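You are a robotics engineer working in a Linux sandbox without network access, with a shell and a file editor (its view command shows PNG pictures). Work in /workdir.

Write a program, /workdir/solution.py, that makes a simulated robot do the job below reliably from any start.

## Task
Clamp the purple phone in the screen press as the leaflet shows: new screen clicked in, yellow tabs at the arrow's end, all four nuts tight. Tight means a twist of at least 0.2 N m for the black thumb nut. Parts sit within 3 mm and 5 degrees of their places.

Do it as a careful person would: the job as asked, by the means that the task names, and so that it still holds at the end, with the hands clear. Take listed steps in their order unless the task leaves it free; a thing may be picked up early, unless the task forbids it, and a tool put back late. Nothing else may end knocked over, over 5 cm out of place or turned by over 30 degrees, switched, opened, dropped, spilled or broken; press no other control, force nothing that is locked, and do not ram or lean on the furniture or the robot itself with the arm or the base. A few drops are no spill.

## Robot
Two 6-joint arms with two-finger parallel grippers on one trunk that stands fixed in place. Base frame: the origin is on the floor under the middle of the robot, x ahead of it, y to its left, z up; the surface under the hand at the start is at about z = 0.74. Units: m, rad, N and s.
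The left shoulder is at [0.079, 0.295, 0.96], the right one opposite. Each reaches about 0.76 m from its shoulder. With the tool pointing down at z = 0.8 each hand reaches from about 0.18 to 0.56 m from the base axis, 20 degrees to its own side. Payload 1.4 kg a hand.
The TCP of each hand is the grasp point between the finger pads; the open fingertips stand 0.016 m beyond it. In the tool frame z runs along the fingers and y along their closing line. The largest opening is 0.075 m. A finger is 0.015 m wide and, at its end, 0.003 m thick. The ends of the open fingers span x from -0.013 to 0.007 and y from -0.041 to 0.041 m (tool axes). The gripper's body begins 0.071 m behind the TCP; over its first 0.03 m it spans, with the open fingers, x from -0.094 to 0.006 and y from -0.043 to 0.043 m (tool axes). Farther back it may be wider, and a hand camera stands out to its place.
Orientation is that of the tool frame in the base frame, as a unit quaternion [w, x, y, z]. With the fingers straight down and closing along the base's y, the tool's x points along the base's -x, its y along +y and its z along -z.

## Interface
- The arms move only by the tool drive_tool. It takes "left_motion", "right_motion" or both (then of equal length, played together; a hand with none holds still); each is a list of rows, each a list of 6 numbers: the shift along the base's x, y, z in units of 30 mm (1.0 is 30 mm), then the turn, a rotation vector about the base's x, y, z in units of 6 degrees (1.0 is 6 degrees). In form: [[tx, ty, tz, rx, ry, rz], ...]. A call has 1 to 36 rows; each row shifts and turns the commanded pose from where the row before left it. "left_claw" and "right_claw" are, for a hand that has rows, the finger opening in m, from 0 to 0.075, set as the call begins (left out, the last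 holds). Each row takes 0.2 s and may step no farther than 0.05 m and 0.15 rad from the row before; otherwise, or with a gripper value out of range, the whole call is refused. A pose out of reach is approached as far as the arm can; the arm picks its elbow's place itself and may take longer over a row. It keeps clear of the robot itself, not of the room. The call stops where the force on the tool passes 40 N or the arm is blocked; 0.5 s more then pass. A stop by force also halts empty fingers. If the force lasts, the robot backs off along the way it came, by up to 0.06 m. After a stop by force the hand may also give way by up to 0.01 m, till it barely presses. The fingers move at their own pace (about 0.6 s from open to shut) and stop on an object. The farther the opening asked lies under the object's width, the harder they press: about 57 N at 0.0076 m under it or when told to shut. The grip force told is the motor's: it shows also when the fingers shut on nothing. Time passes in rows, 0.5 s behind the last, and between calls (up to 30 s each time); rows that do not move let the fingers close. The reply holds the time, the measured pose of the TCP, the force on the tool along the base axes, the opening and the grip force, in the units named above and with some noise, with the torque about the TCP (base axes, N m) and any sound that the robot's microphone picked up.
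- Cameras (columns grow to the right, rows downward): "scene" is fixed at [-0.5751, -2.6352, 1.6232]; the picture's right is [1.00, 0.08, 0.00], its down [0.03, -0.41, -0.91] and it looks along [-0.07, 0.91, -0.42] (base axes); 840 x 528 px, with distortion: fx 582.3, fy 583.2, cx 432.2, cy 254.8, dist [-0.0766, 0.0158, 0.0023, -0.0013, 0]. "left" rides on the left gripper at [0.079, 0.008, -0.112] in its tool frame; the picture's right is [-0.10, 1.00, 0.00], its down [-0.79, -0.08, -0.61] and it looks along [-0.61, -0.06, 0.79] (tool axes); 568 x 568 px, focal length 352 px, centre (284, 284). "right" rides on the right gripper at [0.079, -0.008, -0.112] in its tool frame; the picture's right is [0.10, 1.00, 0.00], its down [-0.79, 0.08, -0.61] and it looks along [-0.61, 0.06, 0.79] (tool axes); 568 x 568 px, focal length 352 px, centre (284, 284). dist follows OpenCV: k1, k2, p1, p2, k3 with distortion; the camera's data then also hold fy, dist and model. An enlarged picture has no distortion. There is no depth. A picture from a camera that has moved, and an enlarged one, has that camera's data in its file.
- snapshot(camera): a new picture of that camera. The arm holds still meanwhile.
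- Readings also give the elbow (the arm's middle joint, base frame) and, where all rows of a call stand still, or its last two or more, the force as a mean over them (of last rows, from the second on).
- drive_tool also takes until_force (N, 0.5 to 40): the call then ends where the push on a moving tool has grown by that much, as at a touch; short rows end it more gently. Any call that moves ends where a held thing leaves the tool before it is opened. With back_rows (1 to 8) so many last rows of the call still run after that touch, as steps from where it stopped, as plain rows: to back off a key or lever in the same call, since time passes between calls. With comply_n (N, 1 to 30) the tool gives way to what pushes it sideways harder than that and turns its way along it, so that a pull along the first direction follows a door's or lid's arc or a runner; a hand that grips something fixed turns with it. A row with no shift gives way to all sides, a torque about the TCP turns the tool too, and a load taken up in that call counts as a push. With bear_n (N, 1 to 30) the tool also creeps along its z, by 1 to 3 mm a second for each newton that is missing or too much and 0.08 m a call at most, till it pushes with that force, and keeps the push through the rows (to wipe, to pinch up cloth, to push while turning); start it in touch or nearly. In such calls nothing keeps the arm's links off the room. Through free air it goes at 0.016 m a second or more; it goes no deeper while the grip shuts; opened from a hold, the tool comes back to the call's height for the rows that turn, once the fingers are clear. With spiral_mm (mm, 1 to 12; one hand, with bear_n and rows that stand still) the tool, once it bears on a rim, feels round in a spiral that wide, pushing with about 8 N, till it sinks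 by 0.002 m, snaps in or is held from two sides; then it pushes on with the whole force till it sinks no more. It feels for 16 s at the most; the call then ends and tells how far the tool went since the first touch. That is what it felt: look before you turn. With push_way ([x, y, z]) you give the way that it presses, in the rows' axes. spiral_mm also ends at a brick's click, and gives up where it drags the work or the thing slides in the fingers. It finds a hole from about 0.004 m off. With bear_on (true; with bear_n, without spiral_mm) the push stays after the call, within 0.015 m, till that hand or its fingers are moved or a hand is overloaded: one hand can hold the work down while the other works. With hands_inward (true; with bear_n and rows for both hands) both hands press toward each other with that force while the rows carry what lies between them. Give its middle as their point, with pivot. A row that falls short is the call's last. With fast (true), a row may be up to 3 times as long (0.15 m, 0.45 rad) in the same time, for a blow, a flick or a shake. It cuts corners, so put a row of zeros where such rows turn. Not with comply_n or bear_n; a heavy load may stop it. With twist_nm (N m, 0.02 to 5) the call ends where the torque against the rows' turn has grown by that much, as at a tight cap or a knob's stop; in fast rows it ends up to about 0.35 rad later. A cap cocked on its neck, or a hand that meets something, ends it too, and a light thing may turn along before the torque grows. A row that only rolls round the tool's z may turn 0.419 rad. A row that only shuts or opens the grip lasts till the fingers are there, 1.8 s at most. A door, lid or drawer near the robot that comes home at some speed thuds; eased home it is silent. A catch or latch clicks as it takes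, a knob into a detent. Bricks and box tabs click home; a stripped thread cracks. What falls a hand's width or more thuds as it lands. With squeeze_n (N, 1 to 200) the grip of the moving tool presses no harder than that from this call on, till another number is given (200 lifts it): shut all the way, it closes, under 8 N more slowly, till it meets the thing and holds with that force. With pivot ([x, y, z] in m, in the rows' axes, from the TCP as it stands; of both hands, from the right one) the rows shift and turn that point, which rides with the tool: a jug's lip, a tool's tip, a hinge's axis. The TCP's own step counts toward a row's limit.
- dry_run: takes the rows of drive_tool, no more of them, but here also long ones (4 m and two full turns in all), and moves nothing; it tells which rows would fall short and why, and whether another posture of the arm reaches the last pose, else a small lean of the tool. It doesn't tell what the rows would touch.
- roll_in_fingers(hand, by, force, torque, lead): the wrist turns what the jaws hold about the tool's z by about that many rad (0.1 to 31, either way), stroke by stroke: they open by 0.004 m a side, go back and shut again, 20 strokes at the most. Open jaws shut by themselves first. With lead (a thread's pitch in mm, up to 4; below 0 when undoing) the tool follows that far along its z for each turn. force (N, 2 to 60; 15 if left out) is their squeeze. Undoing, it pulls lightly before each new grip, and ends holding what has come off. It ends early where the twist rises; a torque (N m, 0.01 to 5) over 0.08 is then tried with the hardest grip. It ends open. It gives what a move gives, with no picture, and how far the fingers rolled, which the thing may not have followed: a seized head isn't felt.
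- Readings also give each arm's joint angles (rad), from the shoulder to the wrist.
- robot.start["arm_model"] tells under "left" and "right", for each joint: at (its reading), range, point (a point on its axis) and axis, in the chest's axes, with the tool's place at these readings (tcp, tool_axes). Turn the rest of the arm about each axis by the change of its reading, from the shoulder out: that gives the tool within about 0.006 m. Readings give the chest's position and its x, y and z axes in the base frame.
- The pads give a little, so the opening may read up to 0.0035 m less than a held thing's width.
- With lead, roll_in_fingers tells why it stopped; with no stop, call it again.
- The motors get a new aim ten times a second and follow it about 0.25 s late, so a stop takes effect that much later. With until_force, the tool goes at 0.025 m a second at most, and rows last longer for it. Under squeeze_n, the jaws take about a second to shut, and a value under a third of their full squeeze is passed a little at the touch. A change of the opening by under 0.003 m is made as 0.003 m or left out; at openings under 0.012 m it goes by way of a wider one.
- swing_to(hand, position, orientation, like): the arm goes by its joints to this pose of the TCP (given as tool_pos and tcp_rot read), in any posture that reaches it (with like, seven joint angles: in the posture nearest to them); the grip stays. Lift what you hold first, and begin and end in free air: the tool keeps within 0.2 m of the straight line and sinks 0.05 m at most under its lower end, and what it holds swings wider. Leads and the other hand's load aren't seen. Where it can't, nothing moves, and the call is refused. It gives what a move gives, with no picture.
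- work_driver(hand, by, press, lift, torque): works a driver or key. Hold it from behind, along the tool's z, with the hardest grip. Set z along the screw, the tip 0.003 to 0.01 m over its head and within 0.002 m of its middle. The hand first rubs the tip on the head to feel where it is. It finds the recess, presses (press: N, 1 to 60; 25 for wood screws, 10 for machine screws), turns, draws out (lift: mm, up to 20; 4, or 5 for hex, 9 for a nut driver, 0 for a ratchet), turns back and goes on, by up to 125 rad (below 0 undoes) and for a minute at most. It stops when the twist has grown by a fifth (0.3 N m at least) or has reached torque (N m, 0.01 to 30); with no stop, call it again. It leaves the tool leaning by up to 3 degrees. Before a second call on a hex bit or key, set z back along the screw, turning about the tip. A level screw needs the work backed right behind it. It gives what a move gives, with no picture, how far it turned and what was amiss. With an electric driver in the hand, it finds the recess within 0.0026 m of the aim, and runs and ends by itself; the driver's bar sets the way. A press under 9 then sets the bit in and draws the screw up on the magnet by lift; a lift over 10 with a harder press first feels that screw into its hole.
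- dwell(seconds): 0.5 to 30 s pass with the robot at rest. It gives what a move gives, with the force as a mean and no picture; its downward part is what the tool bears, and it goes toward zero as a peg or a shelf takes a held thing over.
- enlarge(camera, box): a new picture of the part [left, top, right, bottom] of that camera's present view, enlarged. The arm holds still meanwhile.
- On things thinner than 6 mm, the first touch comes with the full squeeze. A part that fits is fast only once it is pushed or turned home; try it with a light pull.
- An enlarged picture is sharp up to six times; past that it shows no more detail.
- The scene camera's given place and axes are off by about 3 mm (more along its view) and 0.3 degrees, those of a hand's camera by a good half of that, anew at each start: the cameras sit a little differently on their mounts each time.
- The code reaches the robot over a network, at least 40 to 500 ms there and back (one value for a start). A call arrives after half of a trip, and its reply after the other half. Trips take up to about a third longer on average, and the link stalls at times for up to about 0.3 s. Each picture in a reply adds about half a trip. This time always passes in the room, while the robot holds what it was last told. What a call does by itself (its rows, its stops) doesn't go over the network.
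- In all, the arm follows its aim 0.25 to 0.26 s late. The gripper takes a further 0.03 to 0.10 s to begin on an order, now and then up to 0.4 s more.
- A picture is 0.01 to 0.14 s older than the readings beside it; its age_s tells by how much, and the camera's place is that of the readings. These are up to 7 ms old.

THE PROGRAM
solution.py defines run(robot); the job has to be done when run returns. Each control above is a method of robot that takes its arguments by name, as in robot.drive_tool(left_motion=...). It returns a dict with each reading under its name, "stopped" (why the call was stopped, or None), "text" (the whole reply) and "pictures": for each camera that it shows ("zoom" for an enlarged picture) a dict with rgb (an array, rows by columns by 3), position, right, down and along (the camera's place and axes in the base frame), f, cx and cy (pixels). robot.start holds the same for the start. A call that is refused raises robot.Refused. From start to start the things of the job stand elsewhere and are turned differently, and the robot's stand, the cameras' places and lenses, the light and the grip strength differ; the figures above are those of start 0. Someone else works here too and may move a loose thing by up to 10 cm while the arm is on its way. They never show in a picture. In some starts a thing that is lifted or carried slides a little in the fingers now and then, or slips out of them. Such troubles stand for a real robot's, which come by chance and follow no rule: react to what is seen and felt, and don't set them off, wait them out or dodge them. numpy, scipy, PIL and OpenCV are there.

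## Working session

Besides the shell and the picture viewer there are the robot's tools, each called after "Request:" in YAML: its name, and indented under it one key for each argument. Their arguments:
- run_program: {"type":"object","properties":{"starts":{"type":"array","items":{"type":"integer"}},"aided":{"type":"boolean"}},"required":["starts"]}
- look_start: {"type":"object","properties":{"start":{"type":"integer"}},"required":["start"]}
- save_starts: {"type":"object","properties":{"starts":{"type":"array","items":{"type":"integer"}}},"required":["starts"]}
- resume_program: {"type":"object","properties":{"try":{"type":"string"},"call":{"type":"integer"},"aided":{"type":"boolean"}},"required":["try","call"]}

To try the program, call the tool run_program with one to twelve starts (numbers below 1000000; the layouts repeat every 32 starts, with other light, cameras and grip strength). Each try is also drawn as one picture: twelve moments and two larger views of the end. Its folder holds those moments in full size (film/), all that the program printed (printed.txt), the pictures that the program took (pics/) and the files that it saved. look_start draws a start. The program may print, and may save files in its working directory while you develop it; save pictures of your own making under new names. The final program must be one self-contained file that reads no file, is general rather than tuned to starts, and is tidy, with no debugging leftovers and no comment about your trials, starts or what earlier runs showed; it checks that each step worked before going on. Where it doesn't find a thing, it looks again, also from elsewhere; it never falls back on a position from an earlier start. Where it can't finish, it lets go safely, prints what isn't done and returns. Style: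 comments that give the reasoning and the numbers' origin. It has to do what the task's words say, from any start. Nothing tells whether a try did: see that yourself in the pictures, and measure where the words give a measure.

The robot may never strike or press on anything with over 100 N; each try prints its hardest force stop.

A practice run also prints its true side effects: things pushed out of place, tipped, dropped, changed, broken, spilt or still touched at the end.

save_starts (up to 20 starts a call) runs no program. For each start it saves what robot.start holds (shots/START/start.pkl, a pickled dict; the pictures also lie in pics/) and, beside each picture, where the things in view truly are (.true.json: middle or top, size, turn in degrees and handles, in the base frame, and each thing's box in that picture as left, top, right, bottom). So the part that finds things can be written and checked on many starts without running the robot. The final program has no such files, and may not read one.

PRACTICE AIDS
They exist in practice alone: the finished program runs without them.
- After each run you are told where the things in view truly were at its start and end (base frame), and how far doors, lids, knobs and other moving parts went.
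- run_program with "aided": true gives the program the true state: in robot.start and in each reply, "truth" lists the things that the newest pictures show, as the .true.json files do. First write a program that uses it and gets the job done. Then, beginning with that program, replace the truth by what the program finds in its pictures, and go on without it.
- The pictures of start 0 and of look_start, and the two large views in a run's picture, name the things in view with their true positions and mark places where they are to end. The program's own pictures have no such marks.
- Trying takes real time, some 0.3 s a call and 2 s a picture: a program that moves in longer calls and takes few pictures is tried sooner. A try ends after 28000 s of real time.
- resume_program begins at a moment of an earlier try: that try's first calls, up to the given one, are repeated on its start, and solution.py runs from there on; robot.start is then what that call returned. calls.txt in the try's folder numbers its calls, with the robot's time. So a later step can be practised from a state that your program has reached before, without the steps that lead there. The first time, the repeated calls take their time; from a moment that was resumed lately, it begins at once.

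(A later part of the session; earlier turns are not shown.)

```bash
cd /workdir; cat dev/src/40_arm.py dev/src/50_world.py
```

```text
# ---------------------------------------------------------------- the arms

class Trouble(Exception):
    """A step did not work."""


class Lost(Trouble):
    """A thing is not where the map has it."""

    def __init__(self, body):
        super().__init__(f"lost sight of the {body.kind}")
        self.body = body


class Ears:
    """The robot, listened to at every call: the screen snaps as it goes home and pops if it comes out."""

    def __init__(self, robot):
        self.robot, self.start, self.clicked = robot, robot.start, False

    def __getattr__(self, control):
        def call(**arguments):
            try:
                reply = getattr(self.robot, control)(**arguments)
            except self.robot.Refused as refusal:
                raise Trouble(f"{control} was refused: {refusal}") from refusal
            for sound in re.findall("snap|pop", " ".join(re.findall("heard:.*", reply["text"]))):
                self.clicked = sound == "snap"
            return reply
        return call


# What parts the true tool pose from the read one, as one sigma each: joint offsets, bending per N m
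# at three joints, the stand's place; then what changes with every move: joint play and a remainder.
ERROR_SIGMA = np.r_[np.array([1, 1.5, 1.5, 3, 3, 3]) * DEG, np.full(3, 0.1 * DEG), np.full(3, 2 * MM),
                    np.full(6, 0.12 * DEG), np.full(3, 0.3 * MM)]
PASSING = slice(12, 21)
OPEN = 0.075
PAD_GIVE = 0.4 * MM   # a held thing is about this much wider than the opening reads
TOUCH = 8.0           # N; after a shake, friction alone shows as up to 4 N upward
# Joint friction holds the arm up to 0.25 degrees (wrist: 0.4) off its aim; a fading shake frees it.
SHAKE = np.array([0.3, 0.3, -0.3, 0.85, 0.85, 1.0]) * DEG


class Arm:
    """One arm. Poses given to its moves are true ones; the error model turns them into aims."""

    def __init__(self, robot, hand, world):
        self.robot, self.hand, self.world = robot, hand, world
        self.reply = robot.start
        self.aim = self.reading
        self.errors = np.zeros(len(ERROR_SIGMA))
        self.mount = nominal_mount(hand)
        self.calibrated = False
        self.gain = np.ones(3)
        self.held = None      # the body in the fingers
        self.in_hand = None   # its pose in the tool frame
        self.hold_seen = False
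        self.hold_width = 0.0
        world.enter(self, ERROR_SIGMA)

    @property
    def reading(self):
        w, x, y, z = self.reply[self.hand + "_tcp_rot"]
        pose = shift(*self.reply[self.hand + "_tool_pos"])
        pose[:3, :3] = Rotation.from_quat([x, y, z, w]).as_matrix()
        return pose

    @property
    def width(self):
        return self.reply[self.hand + "_grip_width"]

    @property
    def tool(self):
        return self.truly(self.reading)

    def bending(self, q, errors):
        bend = errors[:6] + errors[12:18]
        bend[1:4] += errors[6:9] * gravity_torques(self.hand, q)
        return bend

    def truly(self, reading, errors=None):
        errors = self.errors if errors is None else errors
        q = inverse(self.hand, reading)
        return (shift(*(errors[9:12] + errors[18:])) @ forward(self.hand, q + self.bending(q, errors))
                @ inv(forward(self.hand, q)) @ reading)

    def joints_for(self, pose):
        q = inverse(self.hand, shift(*-(self.errors[9:12] + self.errors[18:])) @ pose)
        return q - self.bending(q, self.errors)

    def aim_for(self, pose):
        """The reading that goes with a true pose; beyond reach, with the nearest pose on the stretched arm."""
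        q = self.joints_for(pose)
        return forward(self.hand, q + max(0.0, STRETCHED + 0.1 - q[2]) * np.array([0, -0.49, 1, -0.51, 0, 0]))

    def room_at(self, pose):
        q = self.joints_for(pose)
        return room(q) if pose[0, 3] > 0.42 else min(room(q), 0.025 + 6 * stand_gap(forward(self.hand, q)))

    def sensitivity(self):
        """How the true tool pose changes with each error."""
        reading = self.reading
        tool = self.truly(reading)
        return np.array([between(tool, self.truly(reading, self.errors + 1e-5 * unit)) / 1e-5
                         for unit in np.eye(len(self.errors))]).T

    def drive(self, aims, opening=None, **options):
        """Send the aim through these read poses; false if the robot stopped or fell short."""
        rows, last = [], self.aim
        for aim in aims:
            step = between(last, aim)
            count = int(max(norm(step[:3]) / 0.045, norm(step[3:]) / 0.14)) + 1
            rows += [np.r_[step[:3] / 0.03, step[3:] / (6 * DEG)] / count] * count
            last = aim
        # Rows count to two decimals, so what is rounded off one is carried over to the next.
        rows = np.diff(np.cumsum(rows, axis=0).round(2), axis=0, prepend=0).round(2).tolist()
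        if opening is not None:
            options[self.hand + "_claw"] = float(np.clip(opening, 0, OPEN))
        start, complete = self.aim, True
        for first in range(0, len(rows), 36):
            self.reply = self.robot.drive_tool(**{self.hand + "_motion": rows[first:first + 36]}, **options)
            if self.reply["stopped"] or "short by" in self.reply["text"]:
                complete = False
                break
        # After a stop the robot has put its aim to where the tool is.
        self.aim = last if complete else self.reading
        self.world.forget(self, 0.0 if max(norm(between(start, aim)) for aim in aims) > 0.05 else 0.7)
        if self.held:
            self.held.pose = self.tool @ self.in_hand
            if self.width < self.hold_width - 0.005 or "left the tool" in (self.reply["stopped"] or ""):
                body, self.held = self.held, None
                raise Lost(body)
        return complete

    def line(self, pose, pace=0.02):
        """Aims along the straight line to a true pose, one for each pace (m) or 0.1 rad."""
        start = self.truly(self.aim)
        step = between(start, pose)
        count = int(max(norm(step[:3]) / pace, norm(step[3:]) / 0.1)) + 1
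        return [self.aim_for(moved(start, step * k / count)) for k in range(1, count + 1)]

    def shaken(self, aims, strength=1.5):
        """The aims with a fading shake on them, which ends at the last one."""
        aims = aims + aims[-1:] * max(5, 10 - len(aims))
        fade = np.minimum(1, np.arange(len(aims), 0, -1) / 10) * (-1) ** np.arange(len(aims))
        return [forward(self.hand, inverse(self.hand, aim) + SHAKE * strength * k)
                for aim, k in zip(aims, fade)] + aims[-1:]

    def glide(self, pose, pace=0.02, opening=None):
        return self.drive(self.line(pose, pace), opening)

    def settle(self, pose, within=0.6 * MM):
        """Bring the tool to a pose in free air, taking out friction and the sag under a load.
        False if something holds it up or it keeps falling short."""
        shortfalls = 0
        for attempt in range(10):
            shortfalls += not self.drive(self.shaken(self.line(pose, 0.01)))
            if self.reply["stopped"] or self.reply[self.hand + "_force"][2] > TOUCH or shortfalls == 3:
                return False
            error = between(self.aim, self.reading)
            off = norm(error[:2]) + 0.25 * abs(error[2]) + 0.03 * norm(error[3:])
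            # Each attempt ends up to a millimetre off by chance, so a small error is hardly fed back.
            self.aim = moved(self.aim, (0.25 if off < 2.5 * MM else 0.75) * error)
            if off < within * (1 + attempt / 5):
                break
        return True

    def bear_down(self, aims, force, **options):
        """Go through the aims while the tool sinks, truly plumb, till it bears with this force."""
        way = between(self.aim_for(self.tool), self.aim_for(raised(self.tool, -0.01)))[:3]
        self.drive(aims, bear_n=force, push_way=[float(v) for v in way / norm(way)], **options)
        self.aim = self.reading

    def lift_off(self, height=0.04):
        """Straight up out of touch. A push leaves the aim deeper than the tool, which may take a second go."""
        self.right_elbow()
        goal = self.within_reach(raised(self.tool, height))
        for _ in range(2):
            self.aim = self.reading
            self.glide(goal, 0.006)
            if norm(between(self.tool, goal) / np.repeat([0.012, 4 * DEG], 3)) < 1:
                break

    def right_elbow(self):
        """A push can force the elbow through its stretch. Swings by the joints, each 55 mm up, bring it back."""
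        for _ in range(4):
            if self.reply[self.hand + "_joint angles"][3] > STRETCHED:
                return
            q = inverse(self.hand, self.reading) + [0, -0.15, 0.1, 0.05, 0, 0]
            self.aim = forward(self.hand, q)
            x, y, z, w = Rotation.from_matrix(self.aim[:3, :3]).as_quat().tolist()
            self.reply = self.robot.swing_to(hand=self.hand, position=self.aim[:3, 3].tolist(), orientation=[w, x, y, z],
                                             like=np.insert(q, 2, 0).tolist())

    def within_reach(self, pose, most=28 * DEG, load=np.eye(4)):
        """The pose (of the tool, or of a load in it), leaned outward as far as it takes to reach it."""
        outward = pose[:3, 3] - swivel_axis(self.hand)
        axis = np.cross(outward, UP) / norm(outward[:2])
        tried = [moved(pose, np.r_[0, 0, 0, axis * angle]) for angle in np.linspace(0, most, 15)]
        return max(tried, key=lambda lean: min(self.room_at(lean @ inv(load)), 0.02))

    def require(self, complete):
        """A move through free air may fall short a little, but nothing should stop it."""
        if not complete and self.reply["stopped"]:
            raise Trouble(f"the {self.hand} arm was stopped: {self.reply['stopped']}")

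    def grip(self, opening, force=None, rows=2):
        self.drive([self.aim] * rows, opening, **({} if force is None else {"squeeze_n": force}))

    def view_of(self, picture, wide=True):
        if wide:
            self.gain = white_balance(picture["rgb"], self.gain)
        fingers = hand_shape(round(self.width + (PAD_GIVE if self.held else 0), 4))
        return View(picture, self.tool, self.mount, fingers, self.gain)

    def look(self, at=None, radius=None):
        """A picture; enlarged to the ball round a point, if one is given."""
        if at is None:
            return self.view_of(self.robot.snapshot(camera=self.hand)["pictures"][self.hand])
        wide = self.robot.start["pictures"][self.hand]
        size = wide["rgb"].shape[0]
        local = apply(inv(self.tool @ self.mount), at)
        half = int(np.clip(wide["f"] * radius / local[2], size / 10, size / 2))
        u, v = np.clip([wide["cx"], wide["cy"]] + wide["f"] * local[:2] / local[2], half, size - half).astype(int)
        box = [int(u - half), int(v - half), int(u + half), int(v + half)]
        return self.view_of(self.robot.enlarge(camera=self.hand, box=box)["pictures"]["zoom"], wide=False)


# ---------------------------------------------------------------- the map

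FIXED = np.full(6, 1e-6)


def lever(rider, body):
    """The matrix that takes a small step of the body to that of a thing fixed on it."""
    matrix = np.eye(6)
    matrix[:3, 3:] = np.cross(rider.pose[:3, 3] - body.pose[:3, 3], np.eye(3))
    return matrix


class World:
    """The bodies and both arms' errors, estimated together (a Kalman filter): the same level things,
    seen from many postures, tell how far each arm truly is from its readings."""

    def __init__(self):
        self.bodies = []
        self.slots = {}
        self.covariance = np.zeros((0, 0))

    def enter(self, thing, sigma, on=None):
        """Take a thing in, or forget what was known of it beyond sigma. On another body, it rides with that."""
        if thing not in self.slots:
            self.slots[thing] = np.arange(len(sigma)) + len(self.covariance)
            self.covariance = np.pad(self.covariance, (0, len(sigma)))
        slot = self.slots[thing]
        link = np.zeros((len(slot), len(self.covariance)))
        if on:
            link[:, self.slots[on]] = lever(thing, on)
        self.covariance[slot, :] = link @ self.covariance
        self.covariance[:, slot] = self.covariance @ link.T
        self.covariance[slot, slot] += np.square(sigma)
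        if isinstance(thing, Body):
            thing.on = on
            self.bodies += [thing] * (thing not in self.bodies)

    def blur(self, body, sigma):
        """The body, and what rides on it, may have moved by about sigma."""
        link = np.zeros((len(self.covariance), 6))
        for other in [body] + self.riders(body):
            link[self.slots[other]] = lever(other, body) * sigma
        self.covariance += link @ link.T

    def move(self, body, change):
        for other in [body] + self.riders(body):
            other.pose = change @ other.pose

    def riders(self, body):
        return [other for other in self.bodies if other.on is body]

    def forget(self, arm, kept):
        """A move has shaken the joints' play anew."""
        slot = self.slots[arm][PASSING]
        arm.errors[PASSING] *= kept
        self.covariance[slot, :] *= kept
        self.covariance[:, slot] *= kept
        self.covariance[slot, slot] += (1 - kept ** 2) * ERROR_SIGMA[PASSING] ** 2

    def of_kind(self, kind):
        return [body for body in self.bodies if body.kind == kind]

    def selection(self, arm, bodies):
        """The matrix that takes the filter's state to steps of the bodies and of the tool."""
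        matrix = np.zeros((6 * len(bodies) + 6, len(self.covariance)))
        for k, body in enumerate(bodies):
            matrix[6 * k + np.arange(6), self.slots[body]] = 1
        matrix[-6:, self.slots[arm]] = arm.sensitivity()
        return matrix

    def tool_covariance(self, arm):
        matrix = self.selection(arm, [])
        return matrix @ self.covariance @ matrix.T

    def observe(self, arm, view, bodies, reaches=(10, 5, 2.5), guesses=None):
        """Fit the bodies to a picture just taken and learn from those that are really there."""
        while bodies:
            view.tool = arm.tool
            before = [body.pose for body in bodies] + [view.tool]
            matrix = self.selection(arm, bodies)
            prior = matrix @ self.covariance @ matrix.T + 1e-11 * np.eye(len(matrix))
            posterior = fit(view, bodies, prior, self.bodies, reaches, guesses)
            step = np.concatenate([between(a, b) for a, b in zip(before, [body.pose for body in bodies] + [view.tool])])
            for body, pose in zip(bodies, before):
                body.pose = pose
            worst = min(bodies, key=lambda body: body.merit)
            if worst.merit < 0:
                bodies = [body for body in bodies if body is not worst]
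                continue
            gain = np.linalg.solve(prior, matrix @ self.covariance).T
            self.covariance = self.covariance - gain @ (prior - posterior) @ gain.T
            self.covariance = (self.covariance + self.covariance.T) / 2
            change = gain @ step
            for thing, slot in self.slots.items():
                if isinstance(thing, Arm):
                    thing.errors += change[slot]
                else:
                    thing.pose = moved(thing.pose, change[slot])
            break
        view.tool = arm.tool
        if arm.held:
            arm.held.pose = view.tool @ arm.in_hand
        return bodies
```

```bash
cd /workdir; cat dev/src/60_plan.py; cat dev/dbg.py; cat dev/seg.sh dev/sum.sh dev/turns.sh dev/resume.sh
```

```text
# ---------------------------------------------------------------- choosing grips

# For each kind: the squeeze (N), the fingertips' heights over its underside (mm), and the ways across it as
# (turn of the tool, width, x of the middle, farthest offset along it). Thin parts overhang their 7 mm rails,
# so the tips may reach under them, where a slide in the fingers does no harm; on the mat they can't.
# Foam squashes, so the pad is held lightly.
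GRIPS = {"stop": (30, [11.0], [(90, 21.4, -4.8, 10), (0, 68.0, -4.8, 0)]),
         "phone": (35, [-3.0, -0.5], [(0, 58.0, 0, 40)]),
         "screen": (15, [-4.0, -0.7], [(0, 54.1, 0, 40)]),
         "pad": (6, [-2.5, 0.5], [(0, 56.0, 0, 40)]),
         "plate": (50, [1.5], [(0, 57.0, 0, 40)]),
         "bar": (35, [1.5], [(0, 19.8, 0, 30)]),
         "nut": (25, [], [])}
TIP_HALF_WIDTH = 5.0
ALIKE = np.repeat([0.03, 18 * DEG], 3)
LONGEST_STROKE = 200 * DEG
TAKE_SPARE, PUT_SPARE = 0.014, 0.007   # how much wider than a thing the jaws stand


class Grasp:
    """A tool pose in a body's frame. Jaws that come down askew (approach) turn the thing as they shut."""

    def __init__(self, pose, width, cost, approach=None):
        self.pose, self.width, self.cost = pose, width, cost
        self.approach = pose if approach is None else approach
        self.before = round(min(OPEN, width + TAKE_SPARE), 4) if approach is None else OPEN
        self.after = round(min(OPEN, width + PUT_SPARE), 4)


@lru_cache(maxsize=None)
def side_grasps(kind):
    lows, ways = GRIPS[kind][1:]
    found, body = [], solids(SHAPES[kind], np.eye(4))
    for low, way, pitch, lean, skew in product(lows, ways, range(-20, 51, 10), (0, -4, 4), (0, -10, 10, -20, 20)):
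        turn, width, centre, farthest = way
        height = low + TIP_HALF_WIDTH * abs(np.sin(pitch * DEG)) + width / 4 * abs(np.sin(lean * DEG))
        tool = pointing(0, pitch * DEG, lean * DEG) @ shift(z=-FINGERTIP * MM)
        askew = rot_z(skew * DEG) @ tool
        if skew and (kind == "stop" or gap(solids(hand_shape(OPEN), raised(askew, height * MM)), body, 0.01) < 0.002):
            continue
        cost = abs(pitch) / 15 + abs(lean) + abs(skew) / 5 + 1.5 * (width > 65) + 0.8 * (low != lows[0])
        for flip, offset in product((0, 180), (0, -5, 5, -10, 10, -20, 20, -30, 30, -40, 40)):
            if abs(offset) <= farthest:
                place = shift(centre * MM) @ rot_z((turn + flip) * DEG) @ shift(offset * MM, 0, height * MM)
                found.append(Grasp(place @ tool, width * MM, cost + abs(offset) / 20, place @ askew if skew else None))
    return sorted(found, key=lambda grasp: grasp.cost)


def round_grasp(kind, turn, pitch, cost=0.0):
    """Across a nut's head or a stop's length, from any side, with the tips 5 to 7 mm past the middle.
    The pads' middle is 2 mm off the TCP."""
    middle, width = (shift(z=(NUT_HEAD + NUT_TOP) / 2 * MM), 0.025) if kind == "nut" else (shift(-0.003, 0, 0.013), 0.068)
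    past = 7 - 2 * abs(np.sin(pitch))
    return Grasp(middle @ pointing(turn, pitch) @ shift(2 * MM, 0, (past - FINGERTIP) * MM), width, cost)


def tipped(kind, pose):
    return tilt_of(pose) > {"nut": 10 * DEG, "stop": 45 * DEG}.get(kind, np.pi)


def grasps(kind, pose):
    """The ways to hold a thing that lies at this pose, the plainest first."""
    if kind != "nut" and not tipped(kind, pose):
        return side_grasps(kind)
    # A leaning nut is held by the level line across its head.
    turns = np.array([0, np.pi]) + (np.arctan2(-pose[2, 1], -pose[2, 0]) if kind == "nut" else 0)
    if kind == "nut" and not 10 * DEG < tilt_of(pose) < 170 * DEG:
        turns = np.arange(0, 360, 15) * DEG
    found = []
    for turn, pitch in product(turns, np.arange(-180, 180, 5) * DEG):
        slant = np.pi - tilt_of(pose @ pointing(turn, pitch))
        if slant < 50 * DEG:
            found.append(round_grasp(kind, turn, pitch, (abs(pitch) + slant) / (30 * DEG)))
    return sorted(found, key=lambda grasp: grasp.cost)


def headroom(arm, pose, lift):
    """Joint room at a pose and on the way straight up from it; the very top may be all but out of reach."""
    return min(arm.room_at(pose), arm.room_at(raised(pose, lift)) + 0.02)


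def clearance(pose, opening, obstacles, enough=0.006):
    """Room round the hand and under it."""
    hand = solids(hand_shape(opening, SOLID_CUTS), pose)
    return min(gap(hand, obstacles, enough), min(solid[2][2] for solid in hand) - TABLE)


def strain(arm, pose, opening, lift, obstacles):
    """What it costs to have the hand at this pose; infinite where it can't be there."""
    joints = headroom(arm, pose, lift)
    if joints < 0.025:
        return np.inf
    space = clearance(pose, opening, obstacles)
    if space < 0.002:
        return np.inf
    return max(0.0, 0.11 - joints) * 30 + max(0.0, 0.005 - space) / MM * 0.6


class FreeSpace:
    """Where the mat has been seen bare, on a 5 mm grid."""

    XS, YS = np.arange(0.15, 0.6, 0.005), np.arange(-0.35, 0.55, 0.005)

    def __init__(self):
        self.points = np.stack(np.meshgrid(self.XS, self.YS, [TABLE], indexing="ij"), -1)[:, :, 0]
        self.bare = np.zeros(self.points.shape[:2], bool)

    def add(self, view):
        pixels = view.project(self.points)
        shown = view.sees(pixels)
        u, v = np.rint(pixels[shown]).astype(int).T
        self.bare[shown] |= membership(view.rgb[v, u], "green") > 0.5

    def distances(self, bodies):
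        """For each cell, how far it is from anything but bare mat."""
        free = cv2.morphologyEx(self.bare.astype(np.uint8), cv2.MORPH_CLOSE, np.ones((2, 2)))
        for body in bodies:
            for corners, *_ in solids(body.pieces, body.pose):
                cells = (corners[:, 1::-1] - [self.YS[0], self.XS[0]]) / 0.005
                cv2.fillConvexPoly(free, cv2.convexHull(np.rint(cells).astype(np.int32)), 0)
        return cv2.distanceTransform(np.pad(free, 1), cv2.DIST_L2, 5)[1:-1, 1:-1] * 0.005

    def spots(self, kind, bodies, attitude=np.eye(4)):
        """(cost, pose) for places on the bare mat where a thing of this kind could lie so, the best first."""
        distances = self.distances(bodies)
        corners = apply(attitude, np.vstack([piece.points for piece in SHAPES[kind]]))
        rim = corners[ConvexHull(corners[:, :2]).vertices]
        rim = np.vstack([rim + (np.roll(rim, 1, 0) - rim) * part for part in (0, 0.25, 0.5, 0.75)])
        footprint = np.unique(np.vstack([rim * part for part in (0, 0.33, 0.66, 1)]).round(3), axis=0)
        places = self.points[8:72:3, 36:150:3].reshape(-1, 3)
        found = []
        for yaw in np.arange(0, 360, 15) * DEG:
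            cells = (places[:, None, :2] + apply(rot_z(yaw), footprint)[:, :2] - [self.XS[0], self.YS[0]]) / 0.005
            cells = np.clip(np.rint(cells).astype(int), 0, np.array(distances.shape) - 1)
            space = distances[cells[..., 0], cells[..., 1]].min(1)
            # Room round the thing counts most, then a place that both arms reach with ease.
            costs = np.maximum(0.0, 0.04 - space) * 60 + np.hypot(places[:, 0] - 0.34, places[:, 1] - 0.08) * 4
            found += [(costs[k], flat(*places[k, :2], TABLE - corners[:, 2].min(), yaw) @ attitude)
                      for k in np.flatnonzero(space > 0.012)]
        return sorted(found, key=lambda spot: spot[0])[:1500]


class Way:
    """One carry as planned: by which arm, with which grasp and to which of the targets."""

    def __init__(self, cost=np.inf, arm=None, grasp=None, index=None, target=None):
        self.cost, self.arm, self.grasp, self.index, self.target = cost, arm, grasp, index, target


class Planner:
    """Plans carries of one kind of thing among given obstacles. Targets are (cost, pose), cheapest first.
    Tool poses like those that have failed cost extra."""

    def __init__(self, arms, kind, obstacles, failed=()):
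        self.arms, self.kind, self.obstacles, self.failed, self.known = arms, kind, obstacles, failed, {}

    def strain(self, arm, pose, opening, lift):
        key = (arm.hand, opening, lift, np.rint(pose * 2e3).astype(int).tobytes())
            alike = sum(norm(between(pose, other) / ALIKE) < 1 for other in self.failed)
            self.known[key] = strain(arm, pose, opening, lift, self.obstacles) + 1.5 * alike

    def taking(self, arm, grasp, pose):
        return grasp.cost + self.strain(arm, pose @ grasp.approach, grasp.before, 0.015)

    def direct(self, start, targets, lift, limit=np.inf):
        best = Way(limit)
        for grasp, arm in product(grasps(self.kind, start), self.arms if targets else []):
            if grasp.cost + targets[0][0] >= best.cost:
                break
            taking = self.taking(arm, grasp, start)
            for index, (cost, target) in enumerate(targets):
                if taking + cost >= best.cost:
                    break
                cost += taking + self.strain(arm, target @ grasp.pose, grasp.after, lift)
                if cost < best.cost:
                    best = Way(cost, arm, grasp, index, target)
        return best

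    def endings(self, start, targets, lift, count=6):
        """The cheapest few (cost, arm, grasp) that serve at a target."""
        found = []
        for grasp, arm in product(grasps(self.kind, start), self.arms):
            if len(found) == count and grasp.cost >= found[-1][0]:
                break
            if grasp.approach is grasp.pose:
                cost = min(cost + self.strain(arm, target @ grasp.pose, grasp.after, lift) for cost, target in targets)
                if np.isfinite(cost):
                    found = sorted(found + [(cost + grasp.cost, arm, grasp)], key=lambda item: item[0])[:count]
        return found

    def relayed(self, start, spots, targets, lift, limit=np.inf):
        """The first of two carries: to a spot from which the thing can be brought to a target."""
        endings, priced = self.endings(spots[0][1], targets, lift) if spots else [], []
        for cost, spot in spots if endings else []:
            cost += min(ending - grasp.cost + self.taking(arm, grasp, spot) for ending, arm, grasp in endings)
            if cost < limit:
                priced.append((cost, spot))
            if len(priced) == 250:
                break
        return self.direct(start, sorted(priced, key=lambda spot: spot[0]), 0.015, limit)


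class Stroke:
    """How a hand works a nut: with this grasp it turns from the yaw first down to last (nut's frame)."""

    def __init__(self, arm, grasp, first, last):
        self.arm, self.grasp, self.first, self.last = arm, grasp, first, last


def best_stroke(arms, seat, obstacles):
    """The longest stroke round a stud. Far ones are reached only with the hand pitched, which shortens it."""
    best, best_worth, step = None, 0.0, 5 * DEG
    for pitch, arm in product((0, 10, -10, 20, -20, 30, 35, 40, 45, 50), arms):
        grasp = round_grasp("nut", 0.0, pitch * DEG)
        if LONGEST_STROKE - abs(pitch) * DEG <= best_worth:
            break
        # Counted from the yaw at which the roll joint is farthest out of its range.
        yaws = np.arctan2(*(swivel_axis(arm.hand) - seat[:3, 3])[1::-1]) - yaw_of(seat) + np.arange(72) * step
        poses = [seat @ rot_z(yaw) @ grasp.pose for yaw in yaws]
        free = [headroom(arm, pose, 0.018) > 0.05 and clearance(pose, grasp.before, obstacles) > 0.005
                for pose in poses]
        edges = np.flatnonzero(np.diff(np.r_[0, free, 0])).reshape(-1, 2)
        for low, high in yaws[edges - [0, 1]]:
            length = min(high - low, LONGEST_STROKE)
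            if length - abs(pitch) * DEG * min(1, length / np.pi) > best_worth:
                best_worth = length - abs(pitch) * DEG * min(1, length / np.pi)
                best = Stroke(arm, grasp, (high + low + length) / 2, (high + low - length) / 2)
    return best


# ---- development hooks
import pickle, time, traceback
np.set_printoptions(precision=1, suppress=True, linewidth=200)
LOG = []
VERBOSE = []
def say(*a):
    VERBOSE.append(' '.join(str(x) for x in a))
def six(d): return np.r_[d[:3] / MM, d[3:] / DEG]
_look = Arm.look
def look(self, at=None, radius=None):
    v = _look(self, at, radius)
    import sys
    f = sys._getframe(1)
    LOG.append(dict(tag=f.f_code.co_name + '<' + f.f_back.f_code.co_name, hand=self.hand, t=self.reply['time_s'], call=NCALL[0],
                    reply={k: x for k, x in self.reply.items() if k not in ('pictures', 'arm_model', 'truth')},
                    png=cv2.imencode('.jpg', np.rint(v.rgb / np.float32(self.gain)).astype(np.uint8), [1, 97, cv2.IMWRITE_JPEG_SAMPLING_FACTOR, 0x111111])[1], gain=self.gain.copy(), f=v.f, c=v.centre + .5, tool=v.tool.copy(), mount=self.mount.copy(),
                    width=self.width, held=self.held and self.world.bodies.index(self.held), bodies=[(b.kind, b.pose.copy()) for b in self.world.bodies]))
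    say(f'  [pic {len(LOG) - 1} call {NCALL[0]} t {self.reply["time_s"]:.0f} {LOG[-1]["tag"]}]')
    return v
Arm.look = look
NCALL = [0]
class Spy:
    def __init__(s, r): s.r = r; s.start = r.start; s.Refused = r.Refused
    def __getattr__(s, n):
        def f(**k):
            NCALL[0] += 1
            out = getattr(s.r, n)(**k)
            if out.get('stopped') or 'short by' in out['text'] or out.get('sound') or 'heard' in out['text']:
                say('  call', NCALL[0], n, 'stopped', (out.get('stopped') or '')[:90], [l for l in out['text'].split('\n') if 'short' in l or 'sound' in l or 'heard' in l])
            return out
        return f
_drive = Arm.drive
def finish():
    pickle.dump(LOG, open('log.pkl', 'wb'))
    open('v.txt', 'w').write('\n'.join(VERBOSE) + '\n')
_glance = Workshop.glance
def glance(self, arm, *a, **k):
    t = arm.tool; h = arm.in_hand
    found = _glance(self, arm, *a, **k)
    LOG[-1].update(tool=arm.tool, bodies=[(b.kind, b.pose.copy()) for b in self.world.bodies])
    say('   tool', six(between(t, arm.tool)), ' '.join(f'{b.kind}:{b.support:.2f}' for b in found),
        *(('held', f'{arm.held.support:.2f}', six(between(h, arm.in_hand))) if arm.held else ()))
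    return found
Workshop.glance = glance
def trace(cls, name, after=None):
    orig = getattr(cls, name)
    def f(self, *a, **k):
        r = orig(self, *a, **k)
        if after: after(self, r, *a, **k)
        return r
    setattr(cls, name, f)
def force(a): return np.array(a.reply[a.hand + '_force'])
trace(Arm, 'settle', lambda s, r, pose, *a, **k: say('  settle', s.hand, six(between(pose, s.tool)), 'F', force(s)))
trace(Arm, 'grip', lambda s, r, o, *a, **k: say('  grip', s.hand, o, '->', s.width, s.reply[s.hand + '_finger_force'], 'F', force(s)))
trace(Workshop, 'sight_nut', lambda s, r, arm, n: say('  nut', r, n.pose[:3, 3] / MM, round(tilt_of(n.pose) / DEG), round(n.support, 2)))
_misfit = misfit
def misfit(body, pose):
    r = _misfit(body, pose); say('   misfit', body.kind, np.array(r) / MM, six(between(pose, body.pose))); return r
def describe(g):
    R = g.pose[:3, :3]
    return f'yaw {np.arctan2(-R[0,1],R[1,1])/DEG:.0f} pitch {np.arctan2(-R[2,0],-R[2,2])/DEG:.0f} lean {np.arcsin(R[2,1])/DEG:.0f} tip {apply(g.pose,[0,0,.016])/MM}'
def save(w, name):
    rb = w.robot; w.robot = None
    for a in w.arms.values(): a.robot = None; a.reply = {k: v for k, v in a.reply.items() if k != 'pictures'}
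    st = dict(arms={h: {k: v for k, v in a.__dict__.items() if k not in ('world', 'held')} for h, a in w.arms.items()},
              held={h: a.held and w.world.bodies.index(a.held) for h, a in w.arms.items()},
              bodies=[(b.kind, b.pose, w.world.slots[b]) for b in w.world.bodies], on=[bool(b.on) for b in w.world.bodies], slots={h: w.world.slots[a] for h, a in w.arms.items()},
              cov=w.world.covariance, bare=w.free.bare, parked=w.parked, edge=w.edge, clicked=rb.clicked, call=NCALL[0],
              pics={h: {k: (np.zeros((568, 1, 1), np.uint8) if k == 'rgb' else v) for k, v in p.items()} for h, p in rb.start['pictures'].items() if h in SIDE})
    pickle.dump(st, open(name + '.state', 'wb')); w.robot = rb
    for a in w.arms.values(): a.robot = rb
    say('== saved', name, 'at call', NCALL[0])
def restore(cls, robot, blob):
    import base64, zlib
    st = pickle.loads(zlib.decompress(base64.b64decode(blob)))
    w = cls.__new__(cls); w.robot = robot; w.world = World(); w.free = FreeSpace(); w.free.bare = st['bare']
    w.failed = []; w.taken_at = None; robot.clicked = st.get('clicked', True); w.parked = st['parked']; w.edge = st['edge']; w.sightings = {}; w.arms = {}; w.world.covariance = st['cov']; NCALL[0] = st['call']
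    robot.start = dict(robot.start); robot.start['pictures'] = st['pics']
    for k, p, s in st['bodies']:
        b = Body(k, p); w.world.bodies.append(b); w.world.slots[b] = s; w.sightings[b] = 1
    for b, on in zip(w.world.bodies, st.get('on', [])):
        if on:
            b.on = w.world.of_kind('base')[0]
            if b.kind == 'screen': b.pieces = INLAID_SCREEN
    for h, d in st['arms'].items():
        a = Arm.__new__(Arm); a.hold_width = 0.0; a.__dict__.update(d); a.robot = robot; a.world = w.world; w.world.slots[a] = st['slots'][h]
        a.held = None if st['held'][h] is None else w.world.bodies[st['held'][h]]; w.arms[h] = a
    return w

def way_text(w): return 'X' if not w.arm else f'{w.arm.hand} {w.cost:.1f} {describe(w.grasp)}{" skew" if w.grasp.approach is not w.grasp.pose else ""} to {w.target[:3,3]/MM}'
trace(Planner, 'direct', lambda s, r, *a, **k: say('plan', s.kind, way_text(r)))
trace(Arm, 'bear_down', lambda s, r, aims, f, **k: say('bear', f, k, 'z', round(s.tool[2, 3] / MM, 1), 'F', force(s), 't', round(s.reply['time_s'])))
_move = World.move
def move(self, body, change):
    say('caught up', body.kind, six(between(body.pose, change @ body.pose))); _move(self, body, change)
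World.move = move
trace(Workshop, 'take', lambda s, r, a, b, g: say('take', b.kind, r))
trace(Workshop, 'put', lambda s, r, *a, **k: say('put', r))
trace(Job, 'sits', lambda s, r, a, b, *k: say('sits', b.kind, r, round(b.support, 2)))

def tq(a): return np.array(a.reply[a.hand+'_ft_torque'])
trace(Job, 'turn_nut', lambda s, r, k, nut, angle, sq, tw, *a: say('turn', s.world.of_kind('nut').index(nut), f'h {s.height(nut)/MM:.2f} sup {nut.support:.2f} tw {tw} got {r[0]/DEG:.0f} {r[1]} Tz {tq(k.arm)[2]} F', force(k.arm)))
trace(Job, 'stroke_for', lambda s, k, n: say('stroke', n.pose[:3,3]/MM, k.arm.hand, describe(k.grasp), round((k.first-k.last)/DEG)))
trace(Job, 'press_on', lambda s, r, b: say('click', r))
trace(Job, 'swivel', lambda s, r, b: say('swivel', b.kind, b.pose[:3,3]/MM, yaw_of(b.pose)/DEG))
trace(Job, 'find_again', lambda s, r, b: say('found', b.kind, [(x.pose[:3,3]/MM, round(tilt_of(x.pose)/DEG)) for x in s.loose(b.kind)]))
trace(Job, 'search', lambda s, r, *a, **k: say('searched'))
trace(Job, 'map_things', lambda s, r, *a, **k: say('mapped, missing', s.missing()))
trace(Job, 'seat_cost', lambda s, r, p: say('seat cost', p[:2,3]/MM, round(yaw_of(p)/DEG), round(r,1)))
def _init(self, *a):
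    Exception.__init__(self, *a); say('trouble', NCALL[0], *a)
Trouble.__init__ = _init
STEPS = ['survey', 'base', 'stop', 'phone', 'screen', 'click', 'pad', 'plate', 'bar', 'nut', 'tighten']
def steps(w, first='survey', last='tighten'):
    t0 = time.time(); name = None
    try:
        for name in STEPS[STEPS.index(first):STEPS.index(last) + 1]:
            {'survey': w.survey, 'base': w.place_base, 'click': w.click_in, 'tighten': w.tighten}.get(name, lambda: w.install(name))()
            save(w, name)
        say('== DONE', NCALL[0], round(time.time() - t0))
    except Exception:
        say('== FAILED in', name, NCALL[0], traceback.format_exc()[-900:])
    try: w.withdraw()
    except Exception: say('== withdraw failed', traceback.format_exc()[-600:])
    finish()
#!/bin/bash
# seg.sh dir firstcall lastcall : compact log between two calls
awk -v a=$2 -v b=$3 '{ if (match($0,/call [0-9]+/)) c=substr($0,RSTART+5,RLENGTH-5)+0; if (c>=a && c<=b) print }' /workdir/runs/$1/v.txt | sed -E 's/ +/ /g; s/\[ /[/g; s/ t [0-9]+ glance<glance//; s/pic //; s/0\.([0-9]{2})\b/.\1/g; s/stopped stopped//' | tr '\n' '|' | sed -E 's/\| \[/\n[/g; s/\| ?/; /g' | cut -c1-${4:-330}
echo
#!/bin/bash
# sum.sh run-number-prefixes...: one line of events per try
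cd /workdir/runs
for n in "$@"; do for d in $(printf "%03d" $n)_start*; do
python3 - $d <<'PY'
import sys,re
d=sys.argv[1]
try: L=open(d+'/v.txt').read().split('\n')
except Exception: print(d,'no log',open(d+'/printed.txt').read()[-400:]);sys.exit()
o=[]
for l in L:
    if l.startswith('== saved'): o.append(l.split()[2][:3]+l.split()[-1])
    elif l.startswith('== '): o.append(l[3:70])
    elif l.startswith('trouble'): o.append('!['+l[8:80]+']')
    elif re.match('(put|sits|take|click).*False',l): o.append('~'+l.split(' False')[0].replace(' ',':'))
    elif 'heard' in l: o.append('<'+l.split('heard: ')[1].split("'")[0]+l.split()[1]+'>')
    elif 'force on' in l or 'blocked' in l: o.append('FORCE'+l.split()[1])
    elif l.startswith('swivel'): o.append('swivel')
    elif l.startswith('mapped') and '[]' not in l: o.append(l[8:])
print(d,' '.join(o))
PY
done; done
#!/bin/bash
# turns.sh dir: the drawing-up strokes
python3 - /workdir/runs/$1/v.txt <<'PY'
import sys,re
o='';last=None;n={}
for l in open(sys.argv[1]):
    if l.startswith('stroke'): o+=re.sub(r' +',' ',re.sub(r'yaw \S+ |lean.*\] ','',l.strip()))[7:]+'; '
    m=re.match(r'turn (\d) h (\S+) sup \S+ tw (\S+) got (\S+) (\w+) Tz (\S+)',l)
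    if m:
        if m[3]=='0.25': n[m[1]]=n.get(m[1],0)+1; continue
        if m[3]!=last: o+=f'\n{n if n else ""}tw{m[3]}: '; n={}
        last=m[3]; o+=f'{m[1]}:{m[4]}{"!" if m[5]=="True" else ""}(h{float(m[2]):.1f},{m[6]}) '
    elif 'heard' in l and last: o+=''.join(x[0].upper() for x in re.findall('pop|snap|crack|thud',l))+' '
    elif l.startswith('trouble') and last: o+=l.strip()+' '
print(o)
PY
#!/bin/bash
# resume.sh statefile driver
cd /workdir
python3 - "$1" <<'PY'
import sys,zlib,base64,pickle
raw=open(sys.argv[1],'rb').read()
open('/workdir/dev/blob.py','w').write('BLOB=%r\n'%base64.b64encode(zlib.compress(raw)).decode())
print('call',pickle.loads(raw)['call'])
PY
dev/build.sh dev/dbg.py dev/blob.py $2
```

```bash
cd /workdir; dev/sum.sh 55; for s in 7 30 2 0 6 9 11; do echo "== $s"; dev/turns.sh 055_start$s; done
```

```text
055_start0 sur37 bas37 sto88 ![99 lost sight of the phone] pho134 scr172 <snap179> cli181 pad206 pla268 bar326 nut444 <pop785> <snap803> <pop812> <snap824> <pop1022> <snap1028> <pop1130> <snap1132> tig1191 DONE 1191 1973
055_start11 sur36 bas36 sto98 pho127 scr163 <snap175> cli177 pad200 pla258 bar326 nut470 <thud559> ![565 the fingers missed a nut] ![569 lost sight of the base] ![577 cannot find the press] FAILED in tighten 577 urvey, 'base': w.place_base, 'click': w.click
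055_start2 sur37 bas37 ![49 lost sight of the stop] sto130 pho152 scr180 <snap189> cli191 pad211 ![240 lost sight of the plate] pla273 bar342 ~take:nut nut489 <pop804> <snap849> <pop1001> <snap1004> <pop1042> <snap1045> <pop1085> <snap1087> <pop1088> <snap1090> <pop1195> <snap1199> tig1229 DONE 1229 1818
055_start23 sur38 bas76 sto151 pho174 scr198 <snap206> cli208 pad270 pla304 bar401 ![427 the nut or its place is out of reach] ![429 the nut or its place is out of reach] ![431 the nut or its place is out of reach] ![433 the nut or its place is out of reach] ![435 the nut or its place is out of reach] ![437 the nut or its place is out of reach] ![439 the nut or its place is out of reach] ![441 the nut or its place is out of reach] ![443 the nut or its place is out of reach] ![445 the nut or its place is out of reach] ![447 the nut would not go onto its place (the nut or its place is out of ] FAILED in nut 447 .get(name, lambda: w.install(name))()
055_start25 missing ['pad'] sur37 bas37 sto100 ![112 lost sight of the phone] ![136 lost sight of the phone] ![144 the phone is out of reach] ![146 the phone is out of reach] ![148 the phone is out of reach] ![150 the phone is out of reach] ![152 the phone is out of reach] ![154 the phone is out of reach] ![156 the phone is out of reach] ![158 the phone is out of reach] ![160 the phone would not go onto its place (the phone is out of reach)] FAILED in phone 160 .tighten}.get(name, lambda: w.install(name))()
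055_start29 sur37 bas75 sto136 pho185 scr248 <snap255> cli257 pad281 ![281 the plate is out of reach] ![283 the plate is out of reach] ![285 the plate is out of reach] ![287 the plate is out of reach] ![289 the plate is out of reach] ![291 the plate is out of reach] ![293 the plate is out of reach] ![295 the plate is out of reach] ![297 the plate is out of reach] ![299 the plate is out of reach] ![301 the plate would not go onto its place (the plate is out of reach)] FAILED in plate 301 .tighten}.get(name, lambda: w.install(name))()
055_start30 sur37 bas72 sto203 pho226 scr253 <snap261> cli263 swivel ~sits:pad ~sits:pad pad331 ![348 lost sight of the plate] pla399 bar509 ~take:nut ~take:nut nut675 <pop1401> <snap1402> <pop1420> <snap1421> <pop1453> <snap1454> <pop1455> <snap1515> <pop1516> <snap1609> <snap1611> <pop1612> <snap1614> <pop1638> <snap1639> <pop1642> <snap1655> <pop1677> <snap1679> <pop1704> <snap1706> <snap1710> <pop1711> <snap1712> <pop1734> <snap1737> <pop1738> <snap1775> <pop1791> <snap1868> <pop1869> <snap1877> <pop1887> <snap1910> <pop1911> <snap1954> <pop1955> <snap1986> <pop2001> <snap2032> <pop2033> <snap2067> ![2069 the screen has popped out] FAILED in tighten 2069 Traceback (most recent call last):
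055_start6 missing ['plate'] sur65 bas65 sto113 pho136 scr167 <snap172> cli174 pad204 pla236 bar298 ~take:nut ~take:nut ~take:nut ~take:nut ~take:nut nut451 <pop669> <snap810> <pop811> <snap819> tig999 DONE 999 1572
055_start7 sur37 bas37 sto111 pho135 scr168 <snap176> cli178 pad225 pla279 bar334 ![381 lost sight of the nut] ~take:nut ~take:nut nut495 <pop1069> <snap1071> <pop1082> <snap1092> <snap1109> <pop1110> <snap1178> <pop1179> <snap1224> <pop1225> <snap1337> <snap1396> <pop1397> <snap1418> <pop1419> <snap1507> <pop1508> <snap1519> <pop1520> ~click <snap1594> <pop1595> <snap1633> <pop1634> <snap1694> <pop1695> <snap1703> <pop1704> ~click <snap1818> <pop1819> <snap1874> <pop1875> ~click <snap1895> <pop1896> <snap1945> <pop1946> <snap1972> <pop1973> <snap2007> <pop2008> <snap2019> <pop2020> <snap2030> <pop2031> <snap2042> <pop2043> ~click ![2044 the screen has popped out] FAILED in tighten 2044 Traceback (most recent call last):
055_start9 sur40 bas40 sto92 pho117 scr141 <snap147> cli148 pad174 pla209 bar261 nut384 <pop767> <snap768> tig1046 DONE 1046 1589
== 7
[605.7 69.7 803.7] left pitch 45 110; [500.3 120. 804.5] left pitch 10 200; [515.9 49.8 804.3] left pitch 35 160; [590.2 140. 803.6] left pitch 50 140; 
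{'0': 18, '1': 10, '2': 13, '3': 14}tw0.09: 1:80(h-0.4,0.07) 2:80(h-0.6,0.08) 1:80(h-0.6,0.09) 3:80(h-0.7,0.09) 0:80(h-0.7,0.03) P 2:65!(h-0.7,-0.04) S P 1:80(h-0.9,0.0) S 0:80(h-0.9,0.09) S 3:0!(h-0.8,0.06) P 1:1!(h-0.9,0.0) 0:43!(h-1.0,-0.21) 
tw0.18: 0:11!(h-1.0,-0.06) 1:1!(h-0.9,-0.13) 2:50(h-0.8,0.03) S P 3:2!(h-0.9,-0.04) 1:4!(h-1.0,-0.14) S P 2:4!(h-0.8,-0.06) 3:1!(h-0.9,0.03) 
tw0.28: 0:5!(h-0.9,0.02) 1:1!(h-1.0,-0.06) 2:37!(h-0.8,-0.19) 3:1!(h-0.9,0.11) 0:37!(h-1.0,0.0) 1:5!(h-1.0,-0.08) 3:4!(h-0.9,-0.29) S 
tw0.4: 0:59(h-1.1,0.11) 1:1!(h-1.0,0.0) 2:59(h-0.8,0.14) 3:24!(h-1.1,-0.02) S P 0:57!(h-1.1,-0.01) 1:1!(h-0.9,-0.13) S P 2:54!(h-0.9,-0.14) 0:21!(h-1.1,-0.01) 1:3!(h-1.0,-0.1) 2:21!(h-0.9,0.05) 3:1!(h-1.1,0.05) 1:1!(h-1.0,0.01) S P 3:2!(h-1.1,-0.04) S P 0:69(h-1.2,0.33) 1:1!(h-1.0,-0.04) 2:36!(h-0.9,-0.01) 3:2!(h-1.1,-0.28) 0:18!(h-1.1,-0.15) S P 1:1!(h-1.0,-0.03) 3:1!(h-1.1,-0.29) 0:7!(h-1.1,0.01) S P 1:1!(h-1.0,-0.04) 2:4!(h-0.8,-0.1) 3:1!(h-1.1,-0.3) 1:0!(h-1.0,-0.01) 2:13!(h-0.8,0.06) S P 3:4!(h-1.2,-0.27) S P 0:47!(h-1.1,-0.07) 1:1!(h-1.0,-0.05) 2:8!(h-0.8,0.02) 3:2!(h-1.2,-0.16) 1:0!(h-1.1,0.03) 3:1!(h-1.2,-0.03) 0:8!(h-1.1,-0.11) 1:0!(h-1.1,0.02) 2:2!(h-0.8,-0.15) S P 3:4!(h-1.2,-0.06) 1:1!(h-1.1,-0.03) 2:16!(h-0.8,-0.11) 3:5!(h-1.2,-0.2) S P S P 0:46!(h-1.2,-0.03) 1:0!(h-1.1,-0.03) 2:5!(h-0.8,-0.12) 3:14!(h-1.2,-0.37) S P 1:1!(h-1.0,0.0) 2:3!(h-0.7,-0.28) S P 0:11!(h-1.1,-0.24) 1:0!(h-1.0,0.01) 2:2!(h-0.8,-0.18) S P 3:15!(h-1.2,-0.21) S P 1:0!(h-1.0,0.13) S P 2:2!(h-0.7,-0.2) S P trouble 2044 the screen has popped out 
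== 30
[586.8 104.4 804.6] left pitch 45 130; [542.7 -3.9 804.8] right pitch 45 130; [611.9 15.9 804.9] left pitch 50 90; [517.5 84.7 805.2] left pitch 10 200; 
{'2': 16, '3': 15, '0': 21, '1': 10}tw0.09: 2:79(h-0.9,0.06) 3:79(h-0.7,0.08) 1:80(h-0.9,0.1) 0:80(h-1.0,0.08) 3:79(h-0.9,0.06) 1:80(h-1.1,0.06) 3:79(h-1.1,0.08) 2:80(h-1.1,0.09) 0:35!(h-1.0,-0.09) 2:1!(h-1.0,-0.2) 3:1!(h-1.1,-0.14) 1:79(h-1.4,0.11) 1:55!(h-1.6,-0.03) 
tw0.18: 2:2!(h-0.9,-0.27) 3:1!(h-1.1,-0.22) P S 0:49(h-1.1,0.09) P 1:29!(h-1.7,0.03) S 2:1!(h-0.9,-0.14) 3:1!(h-1.1,-0.13) P S P 0:49(h-1.3,0.15) 0:46!(h-1.3,-0.06) 
tw0.28: 2:1!(h-0.8,-0.02) 3:2!(h-1.0,-0.25) S P 0:19!(h-1.4,-0.07) 1:1!(h-1.7,-0.1) 2:1!(h-0.9,-0.08) 3:3!(h-1.1,-0.33) 1:1!(h-1.7,-0.09) 
tw0.4: 2:2!(h-0.9,-0.07) 3:3!(h-1.1,-0.08) S S P S 0:16!(h-1.6,0.08) 1:3!(h-1.7,-0.1) P S 2:2!(h-1.0,-0.13) P S 3:3!(h-1.1,-0.23) 1:1!(h-1.8,-0.06) P S 2:2!(h-1.0,-0.1) 3:3!(h-1.0,-0.08) P S S P S 0:13!(h-1.7,-0.26) 1:1!(h-1.8,-0.11) P S P 2:2!(h-1.0,-0.32) 3:2!(h-1.1,-0.18) 1:1!(h-1.8,-0.1) S P 2:9!(h-1.1,-0.24) 3:3!(h-1.1,-0.09) 0:10!(h-1.7,0.01) 1:1!(h-1.8,-0.03) 3:4!(h-1.1,-0.3) S P 1:1!(h-1.9,-0.13) S P 2:7!(h-1.1,-0.3) S P 3:6!(h-1.1,-0.12) 0:11!(h-1.6,-0.12) 1:1!(h-1.8,0.0) S P 3:5!(h-1.1,-0.32) 1:1!(h-1.9,-0.05) S P 2:7!(h-1.2,-0.3) 3:6!(h-1.1,-0.12) S P 0:13!(h-1.6,-0.14) 1:1!(h-1.8,-0.01) 1:1!(h-1.8,-0.08) S trouble 2069 the screen has popped out 
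== 2
[417.9 208.4 804.9] left pitch -0 200; [532.2 182.7 803.8] left pitch 10 200; [501.2 247.8 804. ] left pitch -0 200; [449. 143.2 804.8] left pitch -0 200; 
{'3': 10, '0': 10, '2': 11, '1': 11}tw0.09: 3:80(h-0.6,0.06) P 2:78!(h-0.8,0.02) 0:79(h-0.9,0.04) 3:78(h-0.9,0.13) 1:44!(h-0.8,-0.07) S 0:79(h-1.0,0.17) 3:2!(h-1.0,-0.08) 0:3!(h-1.1,-0.06) 
tw0.18: 3:12!(h-1.1,0.01) 0:40!(h-1.1,-0.07) 2:22!(h-0.9,-0.15) 1:48(h-0.9,0.23) 1:46!(h-1.1,-0.03) 
tw0.28: 3:48(h-1.2,0.17) 0:48(h-1.3,0.31) 2:47(h-1.0,0.27) 1:33!(h-1.1,-0.04) 3:45!(h-1.3,-0.02) P S 0:30!(h-1.3,-0.1) 2:27!(h-1.0,0.02) 
tw0.4: 3:22!(h-1.3,-0.02) P S 0:21!(h-1.3,-0.12) 2:18!(h-1.1,-0.11) 1:46!(h-1.3,-0.04) 3:4!(h-1.3,-0.01) P S P S 0:43!(h-1.4,-0.11) 2:29!(h-1.1,-0.13) 1:2!(h-1.3,-0.2) 3:1!(h-1.3,-0.08) 1:3!(h-1.4,-0.15) 3:1!(h-1.3,-0.08) 0:3!(h-1.4,-0.21) 2:2!(h-1.1,-0.24) 1:3!(h-1.4,-0.23) 3:2!(h-1.3,-0.16) P S 0:2!(h-1.4,-0.19) 2:2!(h-1.1,-0.22) 1:2!(h-1.4,-0.17) 
== 0
[584.3 135.8 804.1] left pitch 45 140; [479.4 187.5 804.1] left pitch -0 200; [494.1 117.1 804.4] left pitch 10 200; [569.7 206.3 804.2] left pitch 20 150; 
{'0': 15, '3': 10, '1': 10, '2': 15}tw0.09: 2:32!(h-0.3,-0.02) S P 3:79(h-0.7,0.08) S 1:79(h-0.8,0.1) 3:79(h-0.8,0.08) 0:80(h-1.0,0.11) 1:79(h-0.9,0.13) 3:79(h-1.0,0.07) 1:47!(h-1.0,-0.11) 0:27!(h-1.1,-0.05) 3:10!(h-1.1,-0.09) 
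tw0.18: 0:23!(h-1.1,-0.02) 3:4!(h-1.1,-0.14) 1:3!(h-0.9,-0.15) 2:11!(h-0.3,-0.08) 3:15!(h-1.1,-0.13) 1:7!(h-0.9,-0.11) 
tw0.28: 0:18!(h-1.1,-0.2) 3:29!(h-1.1,-0.11) 1:21!(h-1.0,-0.11) P S 2:48(h-0.3,0.31) 2:14!(h-0.3,-0.16) 
tw0.4: 0:47!(h-1.2,-0.05) 3:49!(h-1.2,-0.14) 1:45!(h-1.2,-0.12) 2:49!(h-0.4,-0.29) 0:41!(h-1.3,-0.25) 3:22!(h-1.3,-0.17) 1:15!(h-1.3,-0.05) P S 2:30!(h-0.5,-0.12) 0:11!(h-1.3,-0.23) 3:28!(h-1.4,-0.06) 1:13!(h-1.2,-0.04) 2:5!(h-0.5,-0.1) 2:10!(h-0.5,-0.09) 
== 6
[406. 232.8 804.9] left pitch -0 200; [497.4 160. 804.3] left pitch -0 200; [498.3 231.9 804.5] left pitch -0 200; [405.4 160.9 804.5] left pitch -0 200; 
{'1': 11, '3': 10, '0': 11, '2': 11}tw0.09: 0:1!(h-0.4,-0.13) 3:79(h-0.7,0.05) 0:1!(h-0.4,-0.21) 2:1!(h-0.4,-0.1) 2:1!(h-0.5,-0.07) 1:1!(h-0.5,-0.27) S P 1:1!(h-0.4,-0.09) S 3:49!(h-0.9,-0.11) 
tw0.18: 1:12!(h-0.4,0.01) 3:49(h-1.0,0.21) 0:26!(h-0.5,-0.11) 2:19!(h-0.7,-0.09) 3:29!(h-1.1,-0.06) 
tw0.28: 1:36!(h-0.5,-0.17) 3:11!(h-1.2,-0.07) 0:39!(h-0.6,-0.05) 2:38!(h-0.7,-0.06) 
tw0.4: 1:38!(h-0.6,-0.17) 3:18!(h-1.2,-0.13) 0:22!(h-0.8,0.0) 2:31!(h-0.8,-0.13) 1:19!(h-0.6,-0.06) 3:10!(h-1.2,-0.05) 0:7!(h-0.7,-0.22) 2:25!(h-0.9,-0.03) 
== 9
[468.6 123.6 803.8] left pitch -0 200; [384.1 204.4 804.3] left pitch -0 200; [377. 132.6 804.1] left pitch -0 200; [475.8 195.3 803.6] left pitch -0 200; 
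{'2': 10, '1': 11, '0': 10, '3': 10}tw0.09: 0:79(h-0.6,0.09) 3:79(h-0.7,0.1) 0:79(h-0.8,0.06) 1:79(h-0.9,0.07) 2:79(h-0.9,0.04) 3:79(h-0.9,0.09) 0:79(h-0.9,0.11) P 1:44!(h-0.9,-0.2) S 0:1!(h-0.9,-0.09) 3:1!(h-0.9,-0.15) 2:79(h-1.2,0.09) 2:32!(h-1.4,0.0) 
tw0.18: 2:30!(h-1.4,-0.09) 1:2!(h-0.8,-0.03) 0:12!(h-0.9,0.0) 3:48(h-1.0,0.15) 1:27!(h-0.8,-0.05) 3:23!(h-1.1,0.02) 
tw0.28: 2:48(h-1.6,0.21) 1:37!(h-0.9,-0.09) 0:46!(h-0.9,-0.06) 3:48(h-1.3,0.25) 2:18!(h-1.6,-0.02) 3:24!(h-1.3,-0.09) 
tw0.4: 2:20!(h-1.7,0.05) 1:34!(h-1.0,-0.04) 0:41!(h-1.0,-0.23) 3:16!(h-1.4,-0.06) 2:2!(h-1.7,-0.11) 1:10!(h-1.0,-0.02) 0:12!(h-1.0,-0.04) 3:18!(h-1.4,-0.03) 2:3!(h-1.6,-0.08) 
== 11
[471.7 256.7 803.9] left pitch -0 200; [562.8 182.7 803.6] left pitch 20 160; [564.1 254.8 803.6] left pitch 10 200; [470.4 184.7 804.2] left pitch -0 200; 
```

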